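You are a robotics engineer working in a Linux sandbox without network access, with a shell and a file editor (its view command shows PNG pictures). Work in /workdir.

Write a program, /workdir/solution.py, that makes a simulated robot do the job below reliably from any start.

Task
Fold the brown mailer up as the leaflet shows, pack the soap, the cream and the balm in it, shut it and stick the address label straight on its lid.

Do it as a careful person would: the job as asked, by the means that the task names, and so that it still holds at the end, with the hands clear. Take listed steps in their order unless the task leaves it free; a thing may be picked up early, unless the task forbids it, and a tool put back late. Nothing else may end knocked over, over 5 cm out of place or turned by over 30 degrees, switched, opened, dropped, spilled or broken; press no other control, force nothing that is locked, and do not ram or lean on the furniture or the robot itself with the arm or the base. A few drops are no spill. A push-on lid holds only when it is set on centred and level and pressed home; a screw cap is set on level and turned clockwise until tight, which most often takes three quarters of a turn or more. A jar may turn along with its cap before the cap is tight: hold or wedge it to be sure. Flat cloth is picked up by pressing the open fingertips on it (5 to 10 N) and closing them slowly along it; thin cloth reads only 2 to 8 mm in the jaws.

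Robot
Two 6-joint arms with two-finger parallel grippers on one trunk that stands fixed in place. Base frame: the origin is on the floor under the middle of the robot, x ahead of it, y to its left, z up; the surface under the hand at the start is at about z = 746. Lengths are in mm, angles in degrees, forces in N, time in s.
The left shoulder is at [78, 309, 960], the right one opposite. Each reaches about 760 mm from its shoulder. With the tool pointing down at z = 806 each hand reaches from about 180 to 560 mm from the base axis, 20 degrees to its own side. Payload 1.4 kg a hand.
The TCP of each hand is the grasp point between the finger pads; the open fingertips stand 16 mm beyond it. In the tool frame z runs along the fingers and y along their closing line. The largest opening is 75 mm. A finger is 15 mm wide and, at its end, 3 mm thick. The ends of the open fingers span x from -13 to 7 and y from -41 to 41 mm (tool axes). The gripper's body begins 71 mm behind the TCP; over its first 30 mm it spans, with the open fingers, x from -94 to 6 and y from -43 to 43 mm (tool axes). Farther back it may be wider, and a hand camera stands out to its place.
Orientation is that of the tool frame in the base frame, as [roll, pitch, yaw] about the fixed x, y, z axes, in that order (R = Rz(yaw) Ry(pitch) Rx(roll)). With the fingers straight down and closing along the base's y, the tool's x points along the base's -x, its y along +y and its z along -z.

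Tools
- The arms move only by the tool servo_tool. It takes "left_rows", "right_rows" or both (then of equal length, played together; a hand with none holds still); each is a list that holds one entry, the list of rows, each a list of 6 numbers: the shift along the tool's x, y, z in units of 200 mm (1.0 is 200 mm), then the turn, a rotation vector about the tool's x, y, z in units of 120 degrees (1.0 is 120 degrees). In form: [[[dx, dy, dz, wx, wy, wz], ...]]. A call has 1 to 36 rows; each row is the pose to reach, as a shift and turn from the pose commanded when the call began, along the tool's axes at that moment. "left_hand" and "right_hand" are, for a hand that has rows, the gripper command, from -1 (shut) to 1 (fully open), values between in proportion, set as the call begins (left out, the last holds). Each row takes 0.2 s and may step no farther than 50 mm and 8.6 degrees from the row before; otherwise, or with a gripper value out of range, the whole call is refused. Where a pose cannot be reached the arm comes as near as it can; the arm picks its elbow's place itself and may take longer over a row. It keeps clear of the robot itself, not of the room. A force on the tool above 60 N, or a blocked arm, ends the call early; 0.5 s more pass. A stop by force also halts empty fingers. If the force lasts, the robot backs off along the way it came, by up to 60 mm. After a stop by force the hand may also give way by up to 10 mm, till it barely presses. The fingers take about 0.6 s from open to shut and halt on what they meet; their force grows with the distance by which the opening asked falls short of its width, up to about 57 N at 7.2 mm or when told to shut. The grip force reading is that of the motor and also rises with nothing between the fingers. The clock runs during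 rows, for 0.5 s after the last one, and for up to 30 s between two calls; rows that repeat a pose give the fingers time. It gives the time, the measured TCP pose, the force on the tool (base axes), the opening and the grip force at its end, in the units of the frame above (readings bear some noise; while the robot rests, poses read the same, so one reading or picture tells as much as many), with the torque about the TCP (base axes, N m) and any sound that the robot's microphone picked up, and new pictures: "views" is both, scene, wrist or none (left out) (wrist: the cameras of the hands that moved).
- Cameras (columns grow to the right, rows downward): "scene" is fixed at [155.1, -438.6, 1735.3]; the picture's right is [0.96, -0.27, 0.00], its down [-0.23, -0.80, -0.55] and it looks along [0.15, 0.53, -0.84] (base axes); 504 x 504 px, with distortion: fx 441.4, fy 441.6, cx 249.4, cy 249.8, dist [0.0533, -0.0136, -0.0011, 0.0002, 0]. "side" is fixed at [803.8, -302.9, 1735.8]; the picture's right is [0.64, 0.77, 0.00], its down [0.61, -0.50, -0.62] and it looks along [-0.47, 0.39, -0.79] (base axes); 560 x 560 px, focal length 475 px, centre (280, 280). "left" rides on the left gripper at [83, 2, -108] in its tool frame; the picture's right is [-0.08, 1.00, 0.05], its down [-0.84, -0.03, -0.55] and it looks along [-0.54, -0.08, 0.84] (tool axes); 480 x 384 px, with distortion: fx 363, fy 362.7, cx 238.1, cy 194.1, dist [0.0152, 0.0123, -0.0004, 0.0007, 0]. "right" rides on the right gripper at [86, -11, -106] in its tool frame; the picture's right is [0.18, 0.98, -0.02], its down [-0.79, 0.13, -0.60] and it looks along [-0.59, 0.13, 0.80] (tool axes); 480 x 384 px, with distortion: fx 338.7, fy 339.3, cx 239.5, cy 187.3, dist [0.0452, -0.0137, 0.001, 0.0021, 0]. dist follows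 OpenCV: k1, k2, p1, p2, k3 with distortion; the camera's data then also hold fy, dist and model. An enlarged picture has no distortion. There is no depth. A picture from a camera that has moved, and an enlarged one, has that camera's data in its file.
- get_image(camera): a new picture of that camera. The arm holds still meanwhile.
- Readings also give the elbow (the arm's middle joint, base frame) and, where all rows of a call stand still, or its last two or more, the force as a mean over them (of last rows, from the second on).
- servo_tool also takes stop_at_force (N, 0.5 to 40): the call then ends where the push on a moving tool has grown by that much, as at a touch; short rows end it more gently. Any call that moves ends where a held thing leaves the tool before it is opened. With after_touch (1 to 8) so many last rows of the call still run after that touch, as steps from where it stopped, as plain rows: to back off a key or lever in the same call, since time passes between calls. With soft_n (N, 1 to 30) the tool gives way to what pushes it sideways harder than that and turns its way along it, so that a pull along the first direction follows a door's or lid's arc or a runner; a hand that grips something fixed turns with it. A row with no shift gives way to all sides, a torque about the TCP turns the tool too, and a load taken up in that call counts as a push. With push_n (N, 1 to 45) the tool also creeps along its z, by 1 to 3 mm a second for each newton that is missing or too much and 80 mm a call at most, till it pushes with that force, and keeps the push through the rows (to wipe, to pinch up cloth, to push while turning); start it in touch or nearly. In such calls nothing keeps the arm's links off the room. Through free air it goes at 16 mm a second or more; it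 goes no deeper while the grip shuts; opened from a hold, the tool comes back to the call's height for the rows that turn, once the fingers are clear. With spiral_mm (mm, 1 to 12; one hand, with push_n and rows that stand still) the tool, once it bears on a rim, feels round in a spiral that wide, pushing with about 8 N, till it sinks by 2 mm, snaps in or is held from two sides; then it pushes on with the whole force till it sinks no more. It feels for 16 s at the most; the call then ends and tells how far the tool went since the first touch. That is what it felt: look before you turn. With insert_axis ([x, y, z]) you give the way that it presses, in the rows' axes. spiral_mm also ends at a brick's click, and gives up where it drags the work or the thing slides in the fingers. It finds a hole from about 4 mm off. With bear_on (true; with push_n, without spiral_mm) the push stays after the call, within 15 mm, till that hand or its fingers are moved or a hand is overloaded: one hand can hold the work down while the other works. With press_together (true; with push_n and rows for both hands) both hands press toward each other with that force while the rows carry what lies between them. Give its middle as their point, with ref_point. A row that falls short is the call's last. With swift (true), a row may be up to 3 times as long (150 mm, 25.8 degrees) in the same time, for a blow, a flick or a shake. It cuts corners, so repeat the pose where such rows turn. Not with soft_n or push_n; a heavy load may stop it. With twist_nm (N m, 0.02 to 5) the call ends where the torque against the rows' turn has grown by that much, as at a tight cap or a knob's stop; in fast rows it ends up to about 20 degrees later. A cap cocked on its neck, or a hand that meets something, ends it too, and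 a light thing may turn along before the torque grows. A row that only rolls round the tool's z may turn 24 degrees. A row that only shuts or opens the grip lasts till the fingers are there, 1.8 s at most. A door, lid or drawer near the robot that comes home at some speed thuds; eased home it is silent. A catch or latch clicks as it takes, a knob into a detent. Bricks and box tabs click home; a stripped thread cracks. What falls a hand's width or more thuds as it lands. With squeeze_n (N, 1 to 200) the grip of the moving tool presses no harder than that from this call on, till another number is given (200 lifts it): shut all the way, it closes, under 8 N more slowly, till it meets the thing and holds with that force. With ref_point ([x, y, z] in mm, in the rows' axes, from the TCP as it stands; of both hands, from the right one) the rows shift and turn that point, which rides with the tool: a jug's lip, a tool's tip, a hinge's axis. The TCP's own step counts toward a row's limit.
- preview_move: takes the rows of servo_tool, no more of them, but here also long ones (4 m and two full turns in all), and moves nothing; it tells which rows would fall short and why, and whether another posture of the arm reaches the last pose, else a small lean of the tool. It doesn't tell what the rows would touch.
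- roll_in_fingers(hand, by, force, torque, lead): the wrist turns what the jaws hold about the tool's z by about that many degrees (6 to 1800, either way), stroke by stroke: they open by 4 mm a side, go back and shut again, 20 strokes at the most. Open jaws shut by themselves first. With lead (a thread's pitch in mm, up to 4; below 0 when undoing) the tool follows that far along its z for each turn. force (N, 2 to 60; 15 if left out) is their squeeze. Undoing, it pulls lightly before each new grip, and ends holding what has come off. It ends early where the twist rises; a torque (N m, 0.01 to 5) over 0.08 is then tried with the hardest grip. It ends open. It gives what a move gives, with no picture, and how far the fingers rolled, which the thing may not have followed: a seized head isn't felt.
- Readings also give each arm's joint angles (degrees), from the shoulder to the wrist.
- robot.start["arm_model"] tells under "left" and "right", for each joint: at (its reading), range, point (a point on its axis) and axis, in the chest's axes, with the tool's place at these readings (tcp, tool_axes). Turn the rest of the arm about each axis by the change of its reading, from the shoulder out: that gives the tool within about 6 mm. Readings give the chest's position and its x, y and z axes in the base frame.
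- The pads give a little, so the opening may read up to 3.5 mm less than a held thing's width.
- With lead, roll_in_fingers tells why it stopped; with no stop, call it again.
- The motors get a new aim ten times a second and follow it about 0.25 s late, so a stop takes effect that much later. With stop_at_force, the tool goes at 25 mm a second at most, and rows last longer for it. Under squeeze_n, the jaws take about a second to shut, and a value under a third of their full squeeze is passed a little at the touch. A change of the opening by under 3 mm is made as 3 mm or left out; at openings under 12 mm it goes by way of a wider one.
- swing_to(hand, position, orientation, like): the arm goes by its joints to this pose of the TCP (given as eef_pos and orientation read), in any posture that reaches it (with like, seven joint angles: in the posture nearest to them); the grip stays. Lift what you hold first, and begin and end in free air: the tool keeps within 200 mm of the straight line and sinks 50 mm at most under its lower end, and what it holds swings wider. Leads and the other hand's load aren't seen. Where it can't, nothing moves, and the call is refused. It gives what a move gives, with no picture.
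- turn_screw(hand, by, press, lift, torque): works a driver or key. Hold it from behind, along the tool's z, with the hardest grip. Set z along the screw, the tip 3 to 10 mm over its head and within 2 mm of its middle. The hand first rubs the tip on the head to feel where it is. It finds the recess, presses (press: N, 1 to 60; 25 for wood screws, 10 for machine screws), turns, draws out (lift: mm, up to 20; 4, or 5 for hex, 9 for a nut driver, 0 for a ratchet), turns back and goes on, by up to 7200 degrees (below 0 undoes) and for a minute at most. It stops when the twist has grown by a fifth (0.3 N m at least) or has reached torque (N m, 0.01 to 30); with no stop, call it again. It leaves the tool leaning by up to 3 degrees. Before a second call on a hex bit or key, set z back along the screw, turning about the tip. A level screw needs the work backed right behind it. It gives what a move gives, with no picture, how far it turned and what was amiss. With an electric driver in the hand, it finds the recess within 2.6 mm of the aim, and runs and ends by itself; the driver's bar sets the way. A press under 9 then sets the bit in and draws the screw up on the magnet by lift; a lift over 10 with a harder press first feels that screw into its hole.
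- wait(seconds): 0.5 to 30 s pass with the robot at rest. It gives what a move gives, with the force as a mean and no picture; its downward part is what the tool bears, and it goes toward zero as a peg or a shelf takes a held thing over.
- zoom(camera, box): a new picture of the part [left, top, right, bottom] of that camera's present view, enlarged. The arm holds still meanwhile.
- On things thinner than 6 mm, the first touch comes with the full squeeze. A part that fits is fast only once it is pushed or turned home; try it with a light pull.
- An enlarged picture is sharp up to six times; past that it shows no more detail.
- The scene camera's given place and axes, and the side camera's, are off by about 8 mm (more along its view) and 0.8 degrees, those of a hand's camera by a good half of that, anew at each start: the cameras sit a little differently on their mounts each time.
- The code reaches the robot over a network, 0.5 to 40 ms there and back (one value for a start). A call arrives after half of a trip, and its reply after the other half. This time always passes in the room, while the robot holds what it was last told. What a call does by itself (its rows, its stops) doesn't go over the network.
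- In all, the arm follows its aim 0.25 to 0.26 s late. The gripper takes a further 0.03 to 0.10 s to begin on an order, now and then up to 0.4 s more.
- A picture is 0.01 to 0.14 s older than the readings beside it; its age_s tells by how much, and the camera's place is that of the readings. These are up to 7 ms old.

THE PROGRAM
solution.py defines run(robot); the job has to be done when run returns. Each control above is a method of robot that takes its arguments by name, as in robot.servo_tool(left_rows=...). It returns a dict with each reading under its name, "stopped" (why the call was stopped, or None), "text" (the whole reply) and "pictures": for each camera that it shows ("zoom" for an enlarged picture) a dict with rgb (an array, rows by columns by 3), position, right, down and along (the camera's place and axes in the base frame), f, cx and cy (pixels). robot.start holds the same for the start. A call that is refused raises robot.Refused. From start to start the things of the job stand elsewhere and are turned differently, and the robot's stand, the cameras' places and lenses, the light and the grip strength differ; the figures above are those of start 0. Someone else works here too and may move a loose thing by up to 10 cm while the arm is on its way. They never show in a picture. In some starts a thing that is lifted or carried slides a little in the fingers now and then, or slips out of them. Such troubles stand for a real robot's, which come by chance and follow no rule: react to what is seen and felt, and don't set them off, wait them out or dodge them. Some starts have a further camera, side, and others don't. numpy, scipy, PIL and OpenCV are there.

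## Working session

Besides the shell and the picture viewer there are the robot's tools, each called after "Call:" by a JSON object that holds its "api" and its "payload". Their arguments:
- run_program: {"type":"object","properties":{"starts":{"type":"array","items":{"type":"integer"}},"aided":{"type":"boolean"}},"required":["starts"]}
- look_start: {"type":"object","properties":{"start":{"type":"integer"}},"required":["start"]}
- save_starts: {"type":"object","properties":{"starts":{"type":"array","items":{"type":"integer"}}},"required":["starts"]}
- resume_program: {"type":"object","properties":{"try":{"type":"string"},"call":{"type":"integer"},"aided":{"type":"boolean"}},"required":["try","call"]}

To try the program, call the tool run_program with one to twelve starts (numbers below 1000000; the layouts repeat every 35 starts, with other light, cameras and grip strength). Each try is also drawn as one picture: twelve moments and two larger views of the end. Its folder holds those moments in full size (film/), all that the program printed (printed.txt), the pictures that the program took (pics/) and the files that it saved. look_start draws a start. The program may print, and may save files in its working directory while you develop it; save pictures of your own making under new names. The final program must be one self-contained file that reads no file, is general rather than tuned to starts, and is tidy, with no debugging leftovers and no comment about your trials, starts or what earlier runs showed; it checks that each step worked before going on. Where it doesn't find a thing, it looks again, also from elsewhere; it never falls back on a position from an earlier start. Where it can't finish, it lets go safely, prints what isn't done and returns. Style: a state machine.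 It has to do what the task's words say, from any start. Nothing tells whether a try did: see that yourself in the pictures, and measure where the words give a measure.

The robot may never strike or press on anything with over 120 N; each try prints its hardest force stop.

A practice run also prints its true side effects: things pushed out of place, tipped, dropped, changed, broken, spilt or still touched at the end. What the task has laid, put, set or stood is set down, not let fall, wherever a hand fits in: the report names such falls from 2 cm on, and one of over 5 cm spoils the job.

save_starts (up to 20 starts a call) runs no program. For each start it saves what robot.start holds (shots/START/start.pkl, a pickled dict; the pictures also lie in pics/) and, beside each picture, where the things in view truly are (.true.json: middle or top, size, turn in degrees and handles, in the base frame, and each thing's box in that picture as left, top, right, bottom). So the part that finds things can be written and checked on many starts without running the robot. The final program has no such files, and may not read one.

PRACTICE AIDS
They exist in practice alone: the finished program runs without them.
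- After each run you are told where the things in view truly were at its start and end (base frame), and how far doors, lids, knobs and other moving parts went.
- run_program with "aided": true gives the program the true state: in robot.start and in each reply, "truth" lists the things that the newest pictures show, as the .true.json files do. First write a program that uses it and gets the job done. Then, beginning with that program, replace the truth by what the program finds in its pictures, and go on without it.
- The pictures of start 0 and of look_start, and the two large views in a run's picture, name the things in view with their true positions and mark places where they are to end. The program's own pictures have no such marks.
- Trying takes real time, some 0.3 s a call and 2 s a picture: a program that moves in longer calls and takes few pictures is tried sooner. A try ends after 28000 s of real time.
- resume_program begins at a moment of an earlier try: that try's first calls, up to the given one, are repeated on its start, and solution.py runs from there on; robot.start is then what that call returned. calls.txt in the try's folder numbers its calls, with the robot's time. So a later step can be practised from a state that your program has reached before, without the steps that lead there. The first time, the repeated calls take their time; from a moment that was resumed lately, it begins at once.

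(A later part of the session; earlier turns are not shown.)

Call:
{"api": "run_program", "payload": {"starts": [176,177,178,179,180,181,182,183], "aided": true}}

```text
start 176: the program ran to its end; ended at 1072 s after 563 calls; force stops 0; side effects: none; picture: runs/080_start176/film.png
truly, at the start (base frame, mm): brown mailer middle [385.0, 10.0, 761.0], turned -110.0 degrees; soap middle [546.0, 473.0, 775.0], turned 94.0 degrees; brown mailer inside top [389.0, 9.0, 763.0], turned -110.0 degrees; cream middle [470.0, 420.0, 776.0], turned 135.0 degrees; balm middle [429.0, 330.0, 774.0], turned -53.0 degrees; address label middle [335.0, -360.0, 835.0], turned -123.0 degrees; label feeder middle [356.0, -374.0, 797.0], turned -123.0 degrees; teal t-shirt middle [269.0, -564.0, 797.0], its own corners (two of the hem, then the upper outer ends) [[259.0, -642.0, 761.0], [257.0, -568.0, 761.0], [368.0, -526.0, 761.0], [181.0, -607.0, 761.0]], the middle of its top edge [292.0, -482.0, 765.0], 19% lying open; washcloth middle [481.0, -550.0, 781.0], its own corners [[465.0, -596.0, 763.0], [546.0, -518.0, 763.0], [449.0, -526.0, 799.0], [380.0, -608.0, 763.0]], 28% lying open; brown mailer right inner wall middle [318.0, -177.0, 761.0], turned to 0.0 degrees (shut 90.0, open 0.0); brown mailer right wall top middle [330.0, -145.0, 761.0], turned to 0.0 degrees (shut 90.0, open 0.0); right drawer of the table middle [380.0, -279.0, 665.0], slid to 0.0 (shut 0.0, open 310.0); order board middle [483.0, 401.0, 763.0], turned -32.0 degrees; brown mailer right outer wall middle [342.0, -112.0, 761.0], turned to -0.0 degrees (shut 90.0, open 0.0); brown mailer right back ear middle [427.0, -132.0, 761.0], turned to 0.0 degrees (shut 90.0, open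 0.0); brown mailer right lid wing middle [513.0, -152.0, 761.0], turned to 0.0 degrees (shut 90.0, open 0.0)
truly, at the end (base frame, mm): brown mailer middle [359.0, 38.0, 761.0], turned -89.0 degrees; soap middle [358.0, 41.0, 790.0], turned -88.0 degrees; brown mailer inside top [363.0, 38.0, 763.0], turned -89.0 degrees; cream middle [378.0, 41.0, 772.0], turned 91.0 degrees; balm middle [339.0, 37.0, 771.0], turned -89.0 degrees; address label middle [335.0, -360.0, 835.0], turned -123.0 degrees; teal t-shirt middle [269.0, -564.0, 797.0], its own corners (two of the hem, then the upper outer ends) [[259.0, -642.0, 761.0], [257.0, -568.0, 761.0], [368.0, -526.0, 761.0], [181.0, -607.0, 761.0]], the middle of its top edge [292.0, -482.0, 765.0], 19% lying open; label feeder middle [356.0, -374.0, 797.0], turned -123.0 degrees; order board middle [483.0, 401.0, 763.0], turned -32.0 degrees; washcloth middle [481.0, -550.0, 781.0], its own corners [[465.0, -596.0, 763.0], [546.0, -518.0, 763.0], [449.0, -526.0, 799.0], [380.0, -608.0, 763.0]], 28% lying open; brown mailer left wall top middle [357.0, 133.0, 825.0], turned to 80.8 degrees (shut 90.0, open 0.0); brown mailer left lid wing middle [354.0, 125.0, 836.0], turned to 89.6 degrees (shut 90.0, open 0.0); brown mailer left front ear middle [326.0, 133.0, 791.0], turned to 89.5 degrees (shut 90.0, open 0.0); brown mailer left outer wall middle [357.0, 137.0, 793.0], turned to 89.6 degrees (shut 90.0, open 0.0); brown mailer left inner wall middle [357.0, 130.0, 795.0], turned to 98.5 degrees (shut 90.0, open 0.0); left drawer of the table middle [408.0, 322.0, 665.0], slid to 42.9 (shut 0.0, open 310.0)
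truly, parts that move: brown mailer right inner wall turns from 90 (shut) to 0 (open) degrees: 0 at the start, 0 to 110.5 on the way, 97.2 at the end; brown mailer right wall top turns from 90 (shut) to 0 (open) degrees: 0 at the start, -0.4 to 98.7 on the way, 82.1 at the end; right drawer of the table slides from 0 (shut) to 310 (open) mm: 0 at the start, 0 to 0 on the way, 0 at the end; brown mailer right outer wall turns from 90 (shut) to 0 (open) degrees: -0 at the start, -0.3 to 90.6 on the way, 89.6 at the end; brown mailer right back ear turns from 90 (shut) to 0 (open) degrees: 0 at the start, -27.8 to 167.7 on the way, 89.5 at the end; brown mailer right lid wing turns from 90 (shut) to 0 (open) degrees: 0 at the start, 0 to 157.6 on the way, 91.6 at the end; brown mailer left front ear turns from 90 (shut) to 0 (open) degrees: -0 at the start, -15.3 to 163.4 on the way, 89.5 at the end; left drawer of the table slides from 0 (shut) to 310 (open) mm: 42.9 at the start, 42.9 to 42.9 on the way, 42.9 at the end
lid: the mailer cannot be made out
lid: the mailer cannot be made out
lid: the mailer cannot be made out

start 177: the program ran to its end; ended at 381 s after 245 calls; force stops 0; side effects: none; picture: runs/080_start177/film.png
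truly, at the start (base frame, mm): brown mailer middle [380.0, -148.0, 744.0], turned -97.0 degrees; soap middle [348.0, 273.0, 757.0], turned -18.0 degrees; brown mailer inside top [384.0, -149.0, 745.0], turned -97.0 degrees; cream middle [348.0, 353.0, 757.0], turned -179.0 degrees; balm middle [349.0, 443.0, 757.0], turned 119.0 degrees; address label middle [342.0, -487.0, 817.0], turned -81.0 degrees; brown mailer front wall middle [293.0, -137.0, 744.0], turned to 0.0 degrees (shut 90.0, open 0.0); brown mailer left inner wall middle [405.0, 49.0, 744.0], turned to 0.0 degrees (shut 90.0, open 0.0); brown mailer left front ear middle [310.0, -18.0, 744.0], turned to -0.0 degrees (shut 90.0, open 0.0); brown mailer right front ear middle [279.0, -256.0, 744.0], turned to -0.0 degrees (shut 90.0, open 0.0); brown mailer left wall top middle [401.0, 15.0, 744.0], turned to 0.0 degrees (shut 90.0, open 0.0); brown mailer left outer wall middle [397.0, -19.0, 744.0], turned to -0.0 degrees (shut 90.0, open 0.0); order board middle [355.0, 381.0, 745.0], turned 172.0 degrees; brown mailer right outer wall middle [364.0, -277.0, 744.0], turned to -0.0 degrees (shut 90.0, open 0.0); brown mailer back wall middle [468.0, -160.0, 744.0], turned to -0.0 degrees (shut 90.0, open 0.0); brown mailer right wall top middle [360.0, -312.0, 744.0], turned to 0.0 degrees (shut 90.0, open 0.0)
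truly, at the end (base frame, mm): brown mailer middle [380.0, -148.0, 744.0], turned -97.0 degrees; soap middle [348.0, 273.0, 757.0], turned -18.0 degrees; brown mailer inside top [384.0, -149.0, 745.0], turned -97.0 degrees; cream middle [348.0, 353.0, 757.0], turned -179.0 degrees; balm middle [349.0, 443.0, 757.0], turned 119.0 degrees; address label middle [342.0, -487.0, 817.0], turned -81.0 degrees; label feeder middle [367.0, -482.0, 780.0], turned -81.0 degrees; brown mailer right inner wall middle [355.0, -346.0, 744.0], turned to 0.0 degrees (shut 90.0, open 0.0); brown mailer right wall top middle [360.0, -312.0, 744.0], turned to 0.0 degrees (shut 90.0, open 0.0); brown mailer right front ear middle [279.0, -256.0, 744.0], turned to -0.0 degrees (shut 90.0, open 0.0); brown mailer right outer wall middle [364.0, -277.0, 744.0], turned to -0.0 degrees (shut 90.0, open 0.0); teal t-shirt middle [321.0, -681.0, 779.0], its own corners (two of the hem, then the upper outer ends) [[317.0, -761.0, 744.0], [309.0, -687.0, 744.0], [416.0, -636.0, 743.0], [236.0, -732.0, 743.0]], the middle of its top edge [338.0, -598.0, 747.0], 19% lying open; brown mailer right back ear middle [451.0, -278.0, 744.0], turned to 0.0 degrees (shut 90.0, open 0.0); right drawer of the table middle [356.0, -386.0, 647.0], slid to 53.8 (shut 0.0, open 310.0); brown mailer left inner wall middle [405.0, 49.0, 744.0], turned to 0.0 degrees (shut 90.0, open 0.0); order board middle [355.0, 381.0, 745.0], turned 172.0 degrees
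truly, parts that move: brown mailer front wall turns from 90 (shut) to 0 (open) degrees: 0 at the start, 0 to 0 on the way, 0 at the end; brown mailer left inner wall turns from 90 (shut) to 0 (open) degrees: 0 at the start, 0 to 0 on the way, 0 at the end; brown mailer left front ear turns from 90 (shut) to 0 (open) degrees: -0 at the start, -0 to -0 on the way, -0 at the end; brown mailer right front ear turns from 90 (shut) to 0 (open) degrees: -0 at the start, -0 to -0 on the way, -0 at the end; brown mailer left wall top turns from 90 (shut) to 0 (open) degrees: 0 at the start, 0 to 0 on the way, 0 at the end; brown mailer left outer wall turns from 90 (shut) to 0 (open) degrees: -0 at the start, -0 to -0 on the way, -0 at the end; brown mailer right outer wall turns from 90 (shut) to 0 (open) degrees: -0 at the start, -0 to -0 on the way, -0 at the end; brown mailer back wall turns from 90 (shut) to 0 (open) degrees: -0 at the start, -0 to -0 on the way, -0 at the end
survey: the soap cannot be found
survey: the soap cannot be found
survey: the soap cannot be found

start 178: the program ran to its end; ended at 555 s after 304 calls; force stops 0; side effects: order front is still touched; order left inner is still touched; picture: runs/080_start178/film.png
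truly, at the start (base frame, mm): brown mailer middle [370.0, 119.0, 749.0], turned -74.0 degrees; soap middle [392.0, 554.0, 762.0], turned -123.0 degrees; brown mailer inside top [374.0, 120.0, 750.0], turned -74.0 degrees; cream middle [493.0, 547.0, 762.0], turned 41.0 degrees; balm middle [569.0, 532.0, 762.0], turned -106.0 degrees; address label middle [410.0, -227.0, 823.0], turned -120.0 degrees; brown mailer right front ear middle [319.0, -21.0, 749.0], turned to -0.0 degrees (shut 90.0, open 0.0); brown mailer front wall middle [285.0, 95.0, 749.0], turned to 0.0 degrees (shut 90.0, open 0.0); brown mailer right outer wall middle [405.0, -6.0, 749.0], turned to -0.0 degrees (shut 90.0, open 0.0); brown mailer right wall top middle [415.0, -40.0, 749.0], turned to 0.0 degrees (shut 90.0, open 0.0); brown mailer right inner wall middle [424.0, -73.0, 749.0], turned to 0.0 degrees (shut 90.0, open 0.0); brown mailer left front ear middle [254.0, 210.0, 749.0], turned to -0.0 degrees (shut 90.0, open 0.0); brown mailer right back ear middle [486.0, 27.0, 749.0], turned to 0.0 degrees (shut 90.0, open 0.0); brown mailer back wall middle [455.0, 143.0, 749.0], turned to -0.0 degrees (shut 90.0, open 0.0); brown mailer left outer wall middle [334.0, 244.0, 749.0], turned to -0.0 degrees (shut 90.0, open 0.0); label feeder middle [432.0, -240.0, 785.0], turned -120.0 degrees
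truly, at the end (base frame, mm): brown mailer middle [403.0, 132.0, 749.0], turned -92.0 degrees; soap middle [392.0, 554.0, 762.0], turned -123.0 degrees; brown mailer inside top [407.0, 131.0, 750.0], turned -92.0 degrees; cream middle [493.0, 547.0, 762.0], turned 41.0 degrees; balm middle [569.0, 532.0, 762.0], turned -106.0 degrees; address label middle [410.0, -227.0, 823.0], turned -120.0 degrees; brown mailer left lid wing middle [482.0, 239.0, 866.0], turned to -1.5 degrees (shut 90.0, open 0.0); brown mailer left back ear middle [442.0, 223.0, 782.0], turned to 94.9 degrees (shut 90.0, open 0.0); brown mailer left wall top middle [407.0, 239.0, 814.0], turned to 43.9 degrees (shut 90.0, open 0.0); brown mailer front wall middle [347.0, 133.0, 780.0], turned to 89.6 degrees (shut 90.0, open 0.0); brown mailer left inner wall middle [406.0, 206.0, 812.0], turned to 65.1 degrees (shut 90.0, open 0.0); brown mailer left outer wall middle [407.0, 235.0, 780.0], turned to 80.2 degrees (shut 90.0, open 0.0); brown mailer right front ear middle [339.0, 14.0, 779.0], turned to -8.9 degrees (shut 90.0, open 0.0); brown mailer left front ear middle [375.0, 227.0, 779.0], turned to 89.9 degrees (shut 90.0, open 0.0); brown mailer lid middle [478.0, 129.0, 866.0], turned to -1.6 degrees (shut 90.0, open 0.0); brown mailer right outer wall middle [399.0, 2.0, 749.0], turned to 0.2 degrees (shut 90.0, open 0.0)
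truly, parts that move: brown mailer right front ear turns from 90 (shut) to 0 (open) degrees: -0 at the start, -27.6 to 0.7 on the way, -8.9 at the end; brown mailer front wall turns from 90 (shut) to 0 (open) degrees: 0 at the start, -0.3 to 148 on the way, 89.6 at the end; brown mailer right outer wall turns from 90 (shut) to 0 (open) degrees: -0 at the start, -0.3 to 4.4 on the way, 0.2 at the end; brown mailer right wall top turns from 90 (shut) to 0 (open) degrees: 0 at the start, -0.4 to 1.2 on the way, 1 at the end; brown mailer right inner wall turns from 90 (shut) to 0 (open) degrees: 0 at the start, 0 to 0.9 on the way, 0.9 at the end; brown mailer left front ear turns from 90 (shut) to 0 (open) degrees: -0 at the start, -27.6 to 164 on the way, 89.9 at the end; brown mailer right back ear turns from 90 (shut) to 0 (open) degrees: 0 at the start, -47.1 to 0 on the way, -20.2 at the end; brown mailer back wall turns from 90 (shut) to 0 (open) degrees: -0 at the start, -0.4 to 153 on the way, 83 at the end
roll left: a move of the left hand ended early
roll left: the left wall is not in the fingers
roll left: the left wall is not in the fingers

start 179: the program ran to its end; ended at 954 s after 497 calls; force stops 3, the hardest at 76 N; side effects: order label is still touched; picture: runs/080_start179/film.png
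truly, at the start (base frame, mm): brown mailer middle [452.0, 7.0, 757.0], turned -65.0 degrees; soap middle [457.0, 474.0, 770.0], turned -50.0 degrees; brown mailer inside top [455.0, 9.0, 759.0], turned -65.0 degrees; cream middle [523.0, 418.0, 771.0], turned 68.0 degrees; balm middle [593.0, 383.0, 771.0], turned -37.0 degrees; address label middle [390.0, -364.0, 831.0], turned -80.0 degrees; label feeder middle [415.0, -360.0, 793.0], turned -80.0 degrees; teal t-shirt middle [290.0, -569.0, 793.0], its own corners (two of the hem, then the upper outer ends) [[280.0, -648.0, 757.0], [278.0, -574.0, 757.0], [388.0, -531.0, 757.0], [202.0, -613.0, 757.0]], the middle of its top edge [312.0, -487.0, 761.0], 19% lying open; washcloth middle [502.0, -554.0, 777.0], its own corners [[486.0, -600.0, 759.0], [566.0, -521.0, 759.0], [470.0, -530.0, 795.0], [401.0, -613.0, 758.0]], 28% lying open; brown mailer right front ear middle [424.0, -138.0, 757.0], turned to -0.0 degrees (shut 90.0, open 0.0); brown mailer right inner wall middle [536.0, -173.0, 757.0], turned to 0.0 degrees (shut 90.0, open 0.0); brown mailer right wall top middle [522.0, -142.0, 757.0], turned to 0.0 degrees (shut 90.0, open 0.0); order board middle [529.0, 434.0, 759.0], turned 61.0 degrees; brown mailer right outer wall middle [507.0, -111.0, 757.0], turned to -0.0 degrees (shut 90.0, open 0.0); brown mailer front wall middle [372.0, -30.0, 757.0], turned to 0.0 degrees (shut 90.0, open 0.0); brown mailer left inner wall middle [367.0, 187.0, 757.0], turned to 0.0 degrees (shut 90.0, open 0.0)
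truly, at the end (base frame, mm): brown mailer middle [393.0, 42.0, 757.0], turned -86.0 degrees; soap middle [388.0, 43.0, 786.0], turned -86.0 degrees; brown mailer inside top [397.0, 42.0, 759.0], turned -86.0 degrees; cream middle [412.0, 42.0, 768.0], turned -87.0 degrees; balm middle [372.0, 41.0, 768.0], turned -87.0 degrees; address label middle [390.0, -364.0, 833.0], turned -80.0 degrees; label feeder middle [415.0, -360.0, 793.0], turned -80.0 degrees; teal t-shirt middle [290.0, -569.0, 793.0], its own corners (two of the hem, then the upper outer ends) [[280.0, -648.0, 757.0], [278.0, -574.0, 757.0], [388.0, -531.0, 757.0], [202.0, -613.0, 757.0]], the middle of its top edge [312.0, -487.0, 761.0], 19% lying open; washcloth middle [502.0, -554.0, 777.0], its own corners [[486.0, -600.0, 759.0], [566.0, -521.0, 759.0], [470.0, -530.0, 795.0], [401.0, -613.0, 758.0]], 28% lying open; brown mailer right front ear middle [368.0, -55.0, 788.0], turned to 89.5 degrees (shut 90.0, open 0.0); brown mailer right wall top middle [400.0, -53.0, 821.0], turned to 81.0 degrees (shut 90.0, open 0.0); brown mailer right outer wall middle [400.0, -56.0, 789.0], turned to 89.6 degrees (shut 90.0, open 0.0); brown mailer right inner wall middle [399.0, -49.0, 790.0], turned to 98.3 degrees (shut 90.0, open 0.0); brown mailer right lid wing middle [400.0, -45.0, 795.0], turned to 89.1 degrees (shut 90.0, open 0.0); brown mailer right back ear middle [431.0, -51.0, 787.0], turned to 89.5 degrees (shut 90.0, open 0.0); order board middle [528.0, 433.0, 759.0], turned 61.0 degrees
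truly, parts that move: brown mailer right front ear turns from 90 (shut) to 0 (open) degrees: -0 at the start, -23.6 to 165.2 on the way, 89.5 at the end; brown mailer right inner wall turns from 90 (shut) to 0 (open) degrees: 0 at the start, 0 to 108.6 on the way, 98.3 at the end; brown mailer right wall top turns from 90 (shut) to 0 (open) degrees: 0 at the start, 0 to 99.1 on the way, 81 at the end; brown mailer right outer wall turns from 90 (shut) to 0 (open) degrees: -0 at the start, -0.3 to 90.6 on the way, 89.6 at the end; brown mailer front wall turns from 90 (shut) to 0 (open) degrees: 0 at the start, -0.1 to 146.9 on the way, 89.4 at the end; brown mailer left inner wall turns from 90 (shut) to 0 (open) degrees: 0 at the start, 0 to 108.5 on the way, 97.8 at the end; brown mailer left wall top turns from 90 (shut) to 0 (open) degrees: 0 at the start, 0 to 98.8 on the way, 81.5 at the end; left drawer of the table slides from 0 (shut) to 310 (open) mm: 0 at the start, 0 to 0 on the way, 0 at the end
peel: a move of the right hand ended early
peel: a move of the right hand ended early
peel: a move of the right hand ended early

start 180: the program ran to its end; ended at 1067 s after 569 calls; force stops 0; side effects: none; picture: runs/080_start180/film.png
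truly, at the start (base frame, mm): brown mailer middle [454.0, -28.0, 748.0], turned -118.0 degrees; soap middle [484.0, 465.0, 762.0], turned -137.0 degrees; brown mailer inside top [457.0, -30.0, 749.0], turned -118.0 degrees; cream middle [535.0, 386.0, 762.0], turned 77.0 degrees; balm middle [593.0, 345.0, 762.0], turned -102.0 degrees; address label middle [472.0, -374.0, 822.0], turned -99.0 degrees; label feeder middle [497.0, -378.0, 784.0], turned -99.0 degrees; brown mailer right inner wall middle [361.0, -204.0, 748.0], turned to 0.0 degrees (shut 90.0, open 0.0); teal t-shirt middle [414.0, -637.0, 783.0], its own corners (two of the hem, then the upper outer ends) [[420.0, -716.0, 748.0], [403.0, -644.0, 748.0], [502.0, -580.0, 748.0], [336.0, -698.0, 748.0]], the middle of its top edge [419.0, -553.0, 751.0], 19% lying open; brown mailer right wall top middle [377.0, -174.0, 748.0], turned to 0.0 degrees (shut 90.0, open 0.0); brown mailer right outer wall middle [393.0, -143.0, 748.0], turned to -0.0 degrees (shut 90.0, open 0.0); right drawer of the table middle [464.0, -335.0, 652.0], slid to 0.0 (shut 0.0, open 310.0); brown mailer right back ear middle [474.0, -174.0, 748.0], turned to 0.0 degrees (shut 90.0, open 0.0); brown mailer right front ear middle [321.0, -93.0, 748.0], turned to -0.0 degrees (shut 90.0, open 0.0); brown mailer right lid wing middle [557.0, -207.0, 748.0], turned to 0.0 degrees (shut 90.0, open 0.0); order board middle [548.0, 399.0, 750.0], turned 30.0 degrees
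truly, at the end (base frame, mm): brown mailer middle [367.0, 37.0, 748.0], turned -91.0 degrees; soap middle [360.0, 39.0, 778.0], turned 89.0 degrees; brown mailer inside top [371.0, 37.0, 749.0], turned -91.0 degrees; cream middle [389.0, 35.0, 758.0], turned -92.0 degrees; balm middle [346.0, 36.0, 759.0], turned 88.0 degrees; address label middle [370.0, 36.0, 811.0], turned -91.0 degrees; label feeder middle [497.0, -378.0, 784.0], turned -99.0 degrees; teal t-shirt middle [414.0, -637.0, 783.0], its own corners (two of the hem, then the upper outer ends) [[420.0, -716.0, 748.0], [403.0, -644.0, 748.0], [502.0, -580.0, 748.0], [336.0, -698.0, 748.0]], the middle of its top edge [419.0, -553.0, 751.0], 19% lying open; brown mailer left wall top middle [370.0, 132.0, 811.0], turned to 83.9 degrees (shut 90.0, open 0.0); brown mailer left front ear middle [338.0, 133.0, 778.0], turned to 89.5 degrees (shut 90.0, open 0.0); brown mailer left outer wall middle [370.0, 135.0, 780.0], turned to 89.6 degrees (shut 90.0, open 0.0); brown mailer left inner wall middle [370.0, 128.0, 781.0], turned to 95.4 degrees (shut 90.0, open 0.0); brown mailer left lid wing middle [371.0, 124.0, 785.0], turned to 89.1 degrees (shut 90.0, open 0.0); order board middle [548.0, 399.0, 750.0], turned 30.0 degrees; left drawer of the table middle [361.0, 258.0, 652.0], slid to 50.0 (shut 0.0, open 310.0); brown mailer left back ear middle [401.0, 131.0, 778.0], turned to 89.5 degrees (shut 90.0, open 0.0)
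truly, parts that move: brown mailer right inner wall turns from 90 (shut) to 0 (open) degrees: 0 at the start, -0.2 to 112.2 on the way, 95.8 at the end; brown mailer right wall top turns from 90 (shut) to 0 (open) degrees: 0 at the start, 0 to 98.5 on the way, 83.5 at the end; brown mailer right outer wall turns from 90 (shut) to 0 (open) degrees: -0 at the start, -0 to 90.6 on the way, 89.6 at the end; right drawer of the table slides from 0 (shut) to 310 (open) mm: 0 at the start, 0 to 0 on the way, 0 at the end; brown mailer right back ear turns from 90 (shut) to 0 (open) degrees: 0 at the start, -68.1 to 164.7 on the way, 89.5 at the end; brown mailer right front ear turns from 90 (shut) to 0 (open) degrees: -0 at the start, -46.1 to 163.4 on the way, 89.5 at the end; brown mailer right lid wing turns from 90 (shut) to 0 (open) degrees: 0 at the start, 0 to 160.9 on the way, 91 at the end; left drawer of the table slides from 0 (shut) to 310 (open) mm: 50 at the start, 50 to 50 on the way, 50 at the end
face: a move of the right hand ended early
The mailer is packed, shut and labelled.

start 181: the program ran to its end; ended at 994 s after 509 calls; force stops 0; side effects: none; picture: runs/080_start181/film.png
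truly, at the start (base frame, mm): brown mailer middle [447.0, 0.0, 745.0], turned -82.0 degrees; soap middle [569.0, 359.0, 758.0], turned 129.0 degrees; brown mailer inside top [451.0, 1.0, 746.0], turned -82.0 degrees; cream middle [650.0, 373.0, 758.0], turned -35.0 degrees; balm middle [702.0, 407.0, 758.0], turned -22.0 degrees; address label middle [471.0, -373.0, 818.0], turned -107.0 degrees; label feeder middle [495.0, -381.0, 781.0], turned -107.0 degrees; teal t-shirt middle [398.0, -611.0, 780.0], its own corners (two of the hem, then the upper outer ends) [[391.0, -690.0, 745.0], [386.0, -616.0, 745.0], [495.0, -570.0, 744.0], [311.0, -657.0, 744.0]], the middle of its top edge [418.0, -528.0, 748.0], 19% lying open; brown mailer right inner wall middle [474.0, -197.0, 745.0], turned to 0.0 degrees (shut 90.0, open 0.0); right drawer of the table middle [459.0, -319.0, 648.0], slid to 40.2 (shut 0.0, open 310.0); brown mailer right front ear middle [377.0, -131.0, 745.0], turned to -0.0 degrees (shut 90.0, open 0.0); brown mailer right wall top middle [469.0, -163.0, 745.0], turned to 0.0 degrees (shut 90.0, open 0.0); brown mailer right outer wall middle [464.0, -129.0, 745.0], turned to -0.0 degrees (shut 90.0, open 0.0); washcloth middle [609.0, -590.0, 765.0], its own corners [[594.0, -637.0, 746.0], [673.0, -555.0, 746.0], [577.0, -567.0, 782.0], [511.0, -652.0, 746.0]], 28% lying open; brown mailer left inner wall middle [419.0, 197.0, 745.0], turned to 0.0 degrees (shut 90.0, open 0.0); brown mailer left wall top middle [424.0, 163.0, 745.0], turned to 0.0 degrees (shut 90.0, open 0.0)
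truly, at the end (base frame, mm): brown mailer middle [388.0, 27.0, 745.0], turned -88.0 degrees; soap middle [380.0, 28.0, 774.0], turned 91.0 degrees; brown mailer inside top [392.0, 27.0, 746.0], turned -88.0 degrees; cream middle [409.0, 27.0, 755.0], turned -92.0 degrees; balm middle [369.0, 24.0, 755.0], turned -91.0 degrees; address label middle [391.0, 28.0, 807.0], turned -89.0 degrees; teal t-shirt middle [398.0, -611.0, 780.0], its own corners (two of the hem, then the upper outer ends) [[391.0, -690.0, 745.0], [386.0, -616.0, 745.0], [495.0, -570.0, 744.0], [311.0, -657.0, 744.0]], the middle of its top edge [418.0, -528.0, 748.0], 19% lying open; label feeder middle [495.0, -381.0, 781.0], turned -107.0 degrees; brown mailer left wall top middle [385.0, 122.0, 808.0], turned to 81.7 degrees (shut 90.0, open 0.0); brown mailer left front ear middle [353.0, 121.0, 775.0], turned to 89.8 degrees (shut 90.0, open 0.0); brown mailer left outer wall middle [385.0, 125.0, 776.0], turned to 89.6 degrees (shut 90.0, open 0.0); brown mailer left inner wall middle [385.0, 118.0, 778.0], turned to 97.6 degrees (shut 90.0, open 0.0); brown mailer left lid wing middle [387.0, 113.0, 782.0], turned to 91.9 degrees (shut 90.0, open 0.0); brown mailer left back ear middle [416.0, 123.0, 774.0], turned to 89.7 degrees (shut 90.0, open 0.0); right drawer of the table middle [459.0, -319.0, 648.0], slid to 40.2 (shut 0.0, open 310.0); brown mailer right wall top middle [390.0, -68.0, 808.0], turned to 82.7 degrees (shut 90.0, open 0.0)
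truly, parts that move: brown mailer right inner wall turns from 90 (shut) to 0 (open) degrees: 0 at the start, -0.1 to 109.5 on the way, 96.6 at the end; right drawer of the table slides from 0 (shut) to 310 (open) mm: 40.2 at the start, 40.2 to 40.2 on the way, 40.2 at the end; brown mailer right front ear turns from 90 (shut) to 0 (open) degrees: -0 at the start, -13.2 to 159.8 on the way, 89.5 at the end; brown mailer right wall top turns from 90 (shut) to 0 (open) degrees: 0 at the start, 0 to 98.8 on the way, 82.7 at the end; brown mailer right outer wall turns from 90 (shut) to 0 (open) degrees: -0 at the start, -0 to 90.5 on the way, 89.6 at the end; brown mailer left inner wall turns from 90 (shut) to 0 (open) degrees: 0 at the start, 0 to 110.4 on the way, 97.6 at the end; brown mailer left wall top turns from 90 (shut) to 0 (open) degrees: 0 at the start, 0 to 98.9 on the way, 81.7 at the end; brown mailer left front ear turns from 90 (shut) to 0 (open) degrees: -0 at the start, -13.2 to 164.1 on the way, 89.8 at the end
The mailer is packed, shut and labelled.

start 182: the program ran to its end; ended at 895 s after 466 calls; force stops 0; side effects: none; picture: runs/080_start182/film.png
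truly, at the start (base frame, mm): brown mailer middle [338.0, -87.0, 744.0], turned -82.0 degrees; soap middle [574.0, 407.0, 758.0], turned 59.0 degrees; brown mailer inside top [342.0, -87.0, 745.0], turned -82.0 degrees; cream middle [481.0, 402.0, 757.0], turned 84.0 degrees; balm middle [409.0, 370.0, 758.0], turned 106.0 degrees; address label middle [435.0, -372.0, 817.0], turned -70.0 degrees; brown mailer left inner wall middle [312.0, 110.0, 744.0], turned to 0.0 degrees (shut 90.0, open 0.0); label feeder middle [459.0, -363.0, 780.0], turned -70.0 degrees; brown mailer right inner wall middle [365.0, -285.0, 744.0], turned to 0.0 degrees (shut 90.0, open 0.0); brown mailer left wall top middle [316.0, 76.0, 744.0], turned to 0.0 degrees (shut 90.0, open 0.0); brown mailer left outer wall middle [321.0, 41.0, 744.0], turned to -0.0 degrees (shut 90.0, open 0.0); brown mailer right wall top middle [361.0, -251.0, 744.0], turned to 0.0 degrees (shut 90.0, open 0.0); teal t-shirt middle [387.0, -606.0, 779.0], its own corners (two of the hem, then the upper outer ends) [[393.0, -685.0, 744.0], [376.0, -613.0, 744.0], [476.0, -549.0, 743.0], [309.0, -666.0, 743.0]], the middle of its top edge [393.0, -521.0, 747.0], 19% lying open; brown mailer right front ear middle [269.0, -218.0, 744.0], turned to -0.0 degrees (shut 90.0, open 0.0); brown mailer left front ear middle [236.0, 20.0, 744.0], turned to -0.0 degrees (shut 90.0, open 0.0); brown mailer right outer wall middle [356.0, -216.0, 744.0], turned to -0.0 degrees (shut 90.0, open 0.0)
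truly, at the end (base frame, mm): brown mailer middle [307.0, -144.0, 744.0], turned -98.0 degrees; soap middle [298.0, -142.0, 774.0], turned -98.0 degrees; brown mailer inside top [311.0, -145.0, 745.0], turned -98.0 degrees; cream middle [326.0, -142.0, 754.0], turned -99.0 degrees; balm middle [287.0, -137.0, 755.0], turned 82.0 degrees; address label middle [435.0, -372.0, 817.0], turned -70.0 degrees; brown mailer tuck flap middle [338.0, -149.0, 935.0], turned to 45.0 degrees (shut 90.0, open 0.0); brown mailer right lid wing middle [325.0, -236.0, 861.0], turned to 86.8 degrees (shut 90.0, open 0.0); brown mailer right wall top middle [294.0, -239.0, 807.0], turned to 80.7 degrees (shut 90.0, open 0.0); brown mailer lid middle [360.0, -152.0, 862.0], turned to 1.1 degrees (shut 90.0, open 0.0); brown mailer right front ear middle [263.0, -234.0, 774.0], turned to 89.5 degrees (shut 90.0, open 0.0); brown mailer right inner wall middle [295.0, -235.0, 777.0], turned to 98.6 degrees (shut 90.0, open 0.0); brown mailer right outer wall middle [294.0, -242.0, 775.0], turned to 89.6 degrees (shut 90.0, open 0.0); brown mailer right back ear middle [325.0, -243.0, 773.0], turned to 89.5 degrees (shut 90.0, open 0.0); brown mailer front wall middle [251.0, -137.0, 775.0], turned to 89.7 degrees (shut 90.0, open 0.0); brown mailer left lid wing middle [350.0, -61.0, 861.0], turned to 87.0 degrees (shut 90.0, open 0.0)
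truly, parts that move: brown mailer left inner wall turns from 90 (shut) to 0 (open) degrees: 0 at the start, 0 to 111.3 on the way, 97.4 at the end; brown mailer right inner wall turns from 90 (shut) to 0 (open) degrees: 0 at the start, -0.2 to 109.7 on the way, 98.6 at the end; brown mailer left wall top turns from 90 (shut) to 0 (open) degrees: 0 at the start, 0 to 98.7 on the way, 81.9 at the end; brown mailer left outer wall turns from 90 (shut) to 0 (open) degrees: -0 at the start, -0 to 90.6 on the way, 89.6 at the end; brown mailer right wall top turns from 90 (shut) to 0 (open) degrees: 0 at the start, 0 to 98.9 on the way, 80.7 at the end; brown mailer right front ear turns from 90 (shut) to 0 (open) degrees: -0 at the start, -12.7 to 165.1 on the way, 89.5 at the end; brown mailer left front ear turns from 90 (shut) to 0 (open) degrees: -0 at the start, -12.7 to 163.8 on the way, 89.5 at the end; brown mailer right outer wall turns from 90 (shut) to 0 (open) degrees: -0 at the start, -0 to 90.5 on the way, 89.6 at the end
lid: a move of the left hand ended early
lid: the left hand has no room for its move
lid: the left hand has no room for its move

start 183: the program ran to its end; ended at 1031 s after 539 calls; force stops 0; side effects: none; picture: runs/080_start183/film.png
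truly, at the start (base frame, mm): brown mailer middle [409.0, -53.0, 744.0], turned -147.0 degrees; soap middle [398.0, 415.0, 758.0], turned -61.0 degrees; brown mailer inside top [411.0, -56.0, 745.0], turned -147.0 degrees; cream middle [438.0, 340.0, 756.0], turned 11.0 degrees; balm middle [492.0, 249.0, 757.0], turned 167.0 degrees; address label middle [342.0, -453.0, 817.0], turned -77.0 degrees; brown mailer right outer wall middle [300.0, -123.0, 744.0], turned to -0.0 degrees (shut 90.0, open 0.0); brown mailer right wall top middle [270.0, -142.0, 744.0], turned to 0.0 degrees (shut 90.0, open 0.0); brown mailer right front ear middle [261.0, -45.0, 744.0], turned to -0.0 degrees (shut 90.0, open 0.0); brown mailer right back ear middle [355.0, -190.0, 744.0], turned to 0.0 degrees (shut 90.0, open 0.0); brown mailer right inner wall middle [242.0, -160.0, 744.0], turned to 0.0 degrees (shut 90.0, open 0.0); brown mailer front wall middle [362.0, 21.0, 744.0], turned to 0.0 degrees (shut 90.0, open 0.0); brown mailer back wall middle [457.0, -127.0, 744.0], turned to -0.0 degrees (shut 90.0, open 0.0); brown mailer left front ear middle [463.0, 85.0, 744.0], turned to -0.0 degrees (shut 90.0, open 0.0); brown mailer right lid wing middle [411.0, -259.0, 744.0], turned to 0.0 degrees (shut 90.0, open 0.0); order board middle [455.0, 339.0, 745.0], turned 25.0 degrees
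truly, at the end (base frame, mm): brown mailer middle [390.0, 31.0, 744.0], turned -61.0 degrees; soap middle [373.0, 18.0, 774.0], turned -52.0 degrees; brown mailer inside top [394.0, 33.0, 745.0], turned -61.0 degrees; cream middle [403.0, 40.0, 754.0], turned -58.0 degrees; balm middle [368.0, 18.0, 755.0], turned 124.0 degrees; address label middle [392.0, 31.0, 806.0], turned -61.0 degrees; label feeder middle [367.0, -447.0, 780.0], turned -77.0 degrees; order board middle [455.0, 339.0, 745.0], turned 25.0 degrees; teal t-shirt middle [302.0, -684.0, 779.0], its own corners (two of the hem, then the upper outer ends) [[297.0, -763.0, 744.0], [290.0, -689.0, 744.0], [398.0, -640.0, 743.0], [217.0, -733.0, 743.0]], the middle of its top edge [320.0, -601.0, 747.0], 19% lying open; right drawer of the table middle [395.0, -392.0, 647.0], slid to 0.0 (shut 0.0, open 310.0); brown mailer left wall top middle [344.0, 114.0, 807.0], turned to 83.2 degrees (shut 90.0, open 0.0); brown mailer left back ear middle [371.0, 129.0, 773.0], turned to 89.5 degrees (shut 90.0, open 0.0); brown mailer left outer wall middle [342.0, 117.0, 775.0], turned to 89.6 degrees (shut 90.0, open 0.0); brown mailer left inner wall middle [346.0, 111.0, 777.0], turned to 96.1 degrees (shut 90.0, open 0.0); brown mailer left lid wing middle [349.0, 107.0, 781.0], turned to 91.9 degrees (shut 90.0, open 0.0); brown mailer left front ear middle [316.0, 98.0, 774.0], turned to 89.5 degrees (shut 90.0, open 0.0)
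truly, parts that move: brown mailer right outer wall turns from 90 (shut) to 0 (open) degrees: -0 at the start, -0.1 to 90.6 on the way, 89.6 at the end; brown mailer right wall top turns from 90 (shut) to 0 (open) degrees: 0 at the start, 0 to 98.1 on the way, 82.1 at the end; brown mailer right front ear turns from 90 (shut) to 0 (open) degrees: -0 at the start, -27 to 162.9 on the way, 89.5 at the end; brown mailer right back ear turns from 90 (shut) to 0 (open) degrees: 0 at the start, -38.2 to 167.6 on the way, 89.5 at the end; brown mailer right inner wall turns from 90 (shut) to 0 (open) degrees: 0 at the start, 0 to 106.1 on the way, 97.2 at the end; brown mailer front wall turns from 90 (shut) to 0 (open) degrees: 0 at the start, 0 to 147.8 on the way, 89.4 at the end; brown mailer back wall turns from 90 (shut) to 0 (open) degrees: -0 at the start, -0.3 to 150.6 on the way, 91 at the end; brown mailer left front ear turns from 90 (shut) to 0 (open) degrees: -0 at the start, -27 to 165.2 on the way, 89.5 at the end
The mailer is packed, shut and labelled.
```

```bash
cd /workdir; cat > tools/sm <<'E'
#!/usr/bin/env python3
"""one-screen digest of runs: sm RUNPREFIX"""
import sys,glob,re
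for d in sorted(glob.glob('/workdir/runs/'+sys.argv[1]+'*')):
    out=[];state='';looks=0
    def flush():
        if looks>{'wing':2+('right' in state),'flap':2,'align':1,'roll':2,'peel':1}.get(state.split(' ')[0],1): out.append(f'{state} x{looks}')
    for l in open(d+'/notes.txt'):
        m=re.match(r'\[(\d+) \d+s\] (.*)',l)
        if not m: continue
        n,t=m.groups()
        if t.startswith('== CHECK'):
            new=t[14:].split('TRUE')[0].strip()
            if new!=state: flush(); looks=0
            state=new
        elif t.startswith('look'):
            looks+=1
            w=re.findall(r'WRONG \S+ \S+|OFF \[.*?\]|UNSOUND',t)
            if w and '-w' in sys.argv: out.append(f'{n}:'+','.join(x.replace('WRONG ','') for x in w))
        elif t.startswith('FAILURE'): out.append(f'{n} {state}: !{t[8:].split("[")[0].strip()} <'+','.join(re.findall(r"'(\w+)'",t)[1:-1])+'>')
        elif t.startswith('lost'): out.append(f'{n} {t}')
        elif t.startswith('label off'): out.append(re.sub(' +',' ',t.split(']')[0]))
        elif t.startswith('!!') and ('crack' in t or 'thud' in t): out.append(f'{n} {state} {t[3:40]}')
        elif 'Error' in t: out.append(t[-200:])
    print(d[-3:],'|',' | '.join(out),'| END',state)
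E
chmod +x tools/sm; tools/sm 080 -w; for s in 178 179 180 182; do grep -h "!!" runs/080_start$s/notes.txt | grep -v "click" | cut -c1-330; done
```

```text
176 | 402:LbackE 84/90 | 413:LbackE 84/90 | 457 lost 0.27 | 465 lost 0.31 | 473 lost 0.29 | 481 lost 0.30 | 485 lid: !the mailer cannot be made out <> | 495 lost 0.34 | 503 lost 0.41 | 511 lost 0.25 | 519 lost 0.35 | 523 lid: !the mailer cannot be made out <> | 533 lost 0.28 | 541 lost 0.29 | 549 lost 0.29 | 557 lost 0.28 | 561 lid: !the mailer cannot be made out <> | END lid
177 | 77 survey: !the soap cannot be found <> | 160 survey: !the soap cannot be found <> | 243 survey: !the soap cannot be found <> | END survey
178 | 228 roll left: !a move of the left hand ended early <roll_flap,grip> | 253:UNSOUND,LfrontE 82/90 | 258:Linner 103/65 | 264 roll left: !the left wall is not in the fingers <> | 302 roll left: !the left wall is not in the fingers <> | END roll left
179 | front x2 | 463:tuck 83/88 | 467 peel: !a move of the right hand ended early <take_label,go> | 477:Lwing 75/89 | 481 peel: !a move of the right hand ended early <take_label,go> | 491:Rwing 76/89 | 495 peel: !a move of the right hand ended early <take_label,go> | END peel
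180 | 155:Rwing -20/0 | 174:Rwing -21/0 | 182:Rwing -33/0 | 190:UNSOUND,Rwing -44/0 | 377 face: !a move of the right hand ended early <carry,shove> | 391 lost 0.16 | face x2 | 524:tuck 84/90 | label off [ 2.6 -0.9 2.2 0. 0. 0.7 | END rub
181 | wing right x4 | 453:tuck 83/88 | label off [ 4. 1.2 1. 0. 0. -0.6 | END rub
182 | 374:OFF [-5.7  2.  -0. ] | 426 lid: !a move of the left hand ended early <shut_lid,grip> | 438 lost 0.12 | 446 lost 0.47 | 454 lid: !the left hand has no room for its move <take_side> | 464 lid: !the left hand has no room for its move <take_side> | END lid
183 | label off [1.2 1.4 0. 0. 0. 0.2 | END rub
[227 442s] !! {'left hand out of reach, approached as far as the arm can': "row 1 (row 1: the arm can't take that pose from this posture; short by 0.0 mm and 6.0 degrees)"}
[466 906s] !! {'stopped': 'stopped in row 14 (right hand): the force on the tool passed its limit at 69 N (the readings are from after the stop); the commanded pose is now the measured one'}
[480 930s] !! {'stopped': 'stopped in row 31 (right hand): the force on the tool passed its limit at 76 N (the readings are from after the stop); the commanded pose is now the measured one'}
[494 954s] !! {'stopped': 'stopped in row 14 (right hand): the force on the tool passed its limit at 72 N (the readings are from after the stop); the commanded pose is now the measured one'}
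[376 734s] !! {'right hand out of reach, approached as far as the arm can': 'row 7 (row 7: the arm would meet the other arm; short by 6.0 mm and 6.0 degrees)'}
[500 948s] !! {'stopped': 'stopped in row 2 (right hand): the held thing left the tool; the commanded pose is now the measured one'}
[273 525s] !! {'stopped': 'stopped in row 3 (right hand): the held thing left the tool; the commanded pose is now the measured one'}
[425 820s] !! {'left hand out of reach, approached as far as the arm can': 'row 1 (row 1: the arm would meet the other arm; short by 11.0 mm and 2.0 degrees)'}
```

```bash
cd /workdir; tools/nn 080_start176 'CHECKPOINT lid' 32 170; cat tools/show.py | head -30; python3 tools/show.py 080_start176 -c 3 -s 400 -n 453 457
```

```text
424 == lid lid=1
426 guide [-0.1 -0.1 0.4] r at [30. -2.1 200.5] err [-0.5 -2.1 -1.4] F [3.2 1.4 2.4] w 47.5 lid=7 tuck flap=56
427 guide [0. 0.8 -0.7] r at [29.6 -1. 193.1] err [3.2 -1. -0.7] F [2. 0.6 1.7] w 47.5 lid=9 tuck flap=59
428 guide [-0.5 0.5 -1.1] r at [30.9 2.6 186.9] err [5.8 2.6 1.1] F [-1.8 -2.7 2.4] w 47.3 tuck flap=67
430 left the wall l at [-24.8 152. 99.] err [3.8 -1.2 6.5] F [0.3 -1.7 0.] w 23.7 box[392, 28, 761] yaw0 lid=12 tuck flap=52
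433 swing 88 7 [0. 0. 0.] -1.2 r at [28.3 0.4 175.4] err [5.3 0.4 1.3] F [2.7 0.3 4.9] w 47.5 box[388, 27, 761] yaw0 lid=22
434 swing 97 10 [-0.2 0.6 -1.2] -1.6 r at [16. 0.3 163.7] err [-2.1 0.3 -0.4] F [3.3 1.4 6.2] w 47.5 box[387, 27, 761] yaw0 lid=32 tuck flap=44
435 swing 100 16 [0.3 1.2 -2.3] -2.9 r at [2.6 -1.4 147.6] err [-8.7 -1.4 -7.7] F [-0.3 0. 4.4] w 47.5 box[389, 27, 761] yaw0 lid=44
436 swing 100 24 [1.2 1.6 -2.7] -3.6 r at [-5.9 -1.6 137.5] err [-5.9 -1.6 -9.6] F [1.4 3.3 3.7] w 47.6 box[391, 27, 761] yaw0 lid=53
437 swing 101 32 [1.7 1.6 -2.7] -4.3 r at [-14.3 -0.7 128.2] err [-3.8 -0.7 -9.5] F [0. 0.8 2.8] w 47.6 lid=61
438 swing 105 40 [2.1 1.4 -2.6] -4.2 r at [-22.9 -1.2 115.7] err [-4.1 -1.2 -9.5] F [-2.5 0.5 0.9] w 47.6 box[391, 26, 761] yaw1 lid=70
439 swing 110 47 [1.7 0.2 -1.] -1.8 r at [-28. -3.6 105.2] err [-3.1 -3.6 -7.6] F [0.1 2. 2.2] w 47.6 box[394, 25, 761] yaw1 lid=78
440 swing 113 53 [1.7 -0.3 -0.1] -1.4 r at [-30.9 -3.9 91.7] err [-5.5 -3.9 -11.1] F [-4.1 -0.8 2.1] w 47.6 box[394, 24, 761] yaw2 lid=86
441 swing 113 58 [2.1 -0.2 0.6] 0.8 r at [-32.7 -1.8 92.1] err [-2.5 -1.8 -3.4] F [-3.9 -1.2 3.8] w 47.6 box[396, 26, 761] yaw1 tuck flap=41
442 swing 113 63 [3.5 0.9 -0.5] -5.5 r at [-7.8 -4.6 97.6] err [16.2 -4.6 9.5] F [-1.3 1.2 4.6] w 47.5 box[390, 25, 761] yaw1 lid=84
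443 swing 100 67 [-3.5 -3.5 3.5] 0.0 r at [-30.2 -3.5 93.3] err [9.5 -3.5 9.1] F [1.6 0.6 1.5] w 47.2 box[376, 23, 761] yaw1 lid=86
444 swing 100 71 [2.3 3. -3.5] -5.8 r at [-24.7 5.2 90.7] err [6.8 5.2 9.2] F [-0.6 -0.8 4.] w 47.0 box[375, 30, 761] yaw1
445 swing 100 76 [-1.9 -0.6 -0.] -0.1 r at [-44.4 6. 87.3] err [2. 6. 8.7] F [1.5 0.1 4.5] w 47.0 box[358, 33, 761] yaw1
446 swing 100 83 [-2.3 -1.6 -0.4] -0.2 r at [-41.7 5. 82.4] err [1.5 5. 8.4] F [-2.2 -3.2 8.7] w 47.0 box[357, 33, 761] yaw1 tuck flap=39
447 pressed r at [-37.3 8.4 79.6] err [6.8 8.4 13.8] F [-1. -2.6 9.1] w 47.3 box[359, 37, 761] yaw1 tuck flap=36
447 lid=87 tuck flap=36
448 pressed r at [-37.5 7.4 78.5] err [6.5 7.4 16.1] F [-0.3 -5.5 18.5] w 47.2 tuck flap=32
448 lid=87 tuck flap=32
452 off r at [-43.4 -0. 134.6] err [0.7 -0. 2.2] F [-0.2 0.3 -2.1] w 47.5 box[359, 38, 761] yaw1 lid=57 tuck flap=35
452 lid=57 tuck flap=35
457 lost 0.27
461 sought [327.1 38.7] -2.99
465 lost 0.31
469 sought [328.3 1.5] 1.51
473 lost 0.29
477 sought [325.9 1.7] 0.76
481 lost 0.30
"""show.py [run] [-c cols] [-s scale] [-n from to] [-k cams]: contact sheet of a run's pictures"""
import sys,glob,pickle,cv2,numpy as np,argparse
sys.path.insert(0,'/workdir/tools')
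from sheet import sheet
p=argparse.ArgumentParser(); p.add_argument('run',nargs='?'); p.add_argument('-c',type=int,default=3); p.add_argument('-s',type=int,default=420); p.add_argument('-n',type=int,nargs=2,default=(0,99999)); p.add_argument('-i',type=int,nargs='*'); p.add_argument('-k',default='')
a=p.parse_args()
run=sorted(glob.glob('/workdir/runs/'+(a.run or '')+'*'))[-1]
ims=[]
for e in pickle.load(open(run+'/log.pkl','rb')):
    for c,pic in e['reply'].get('pictures',{}).items():
        if a.n[0]<=e['n']<=a.n[1] and (not a.k or c in a.k) and (not a.i or e['n'] in a.i):
            im=pic['rgb']; k=a.s/im.shape[1]; im=cv2.resize((255*np.clip(im/np.percentile(im,99.5),0,1)**.75).astype(np.uint8),None,fx=k,fy=k,interpolation=cv2.INTER_AREA if k<1 else cv2.INTER_CUBIC)
            cv2.putText(im,'%d %s'%(e['n'],c),(4,16),0,.5,(0,255,255),1); ims.append(im)
print(run,len(ims)); ims=ims or [__import__('numpy').zeros((20,20,3),'uint8')]; sheet(ims,min(a.c,len(ims)),'/workdir/view/a.png')
/workdir/runs/080_start176 3
```

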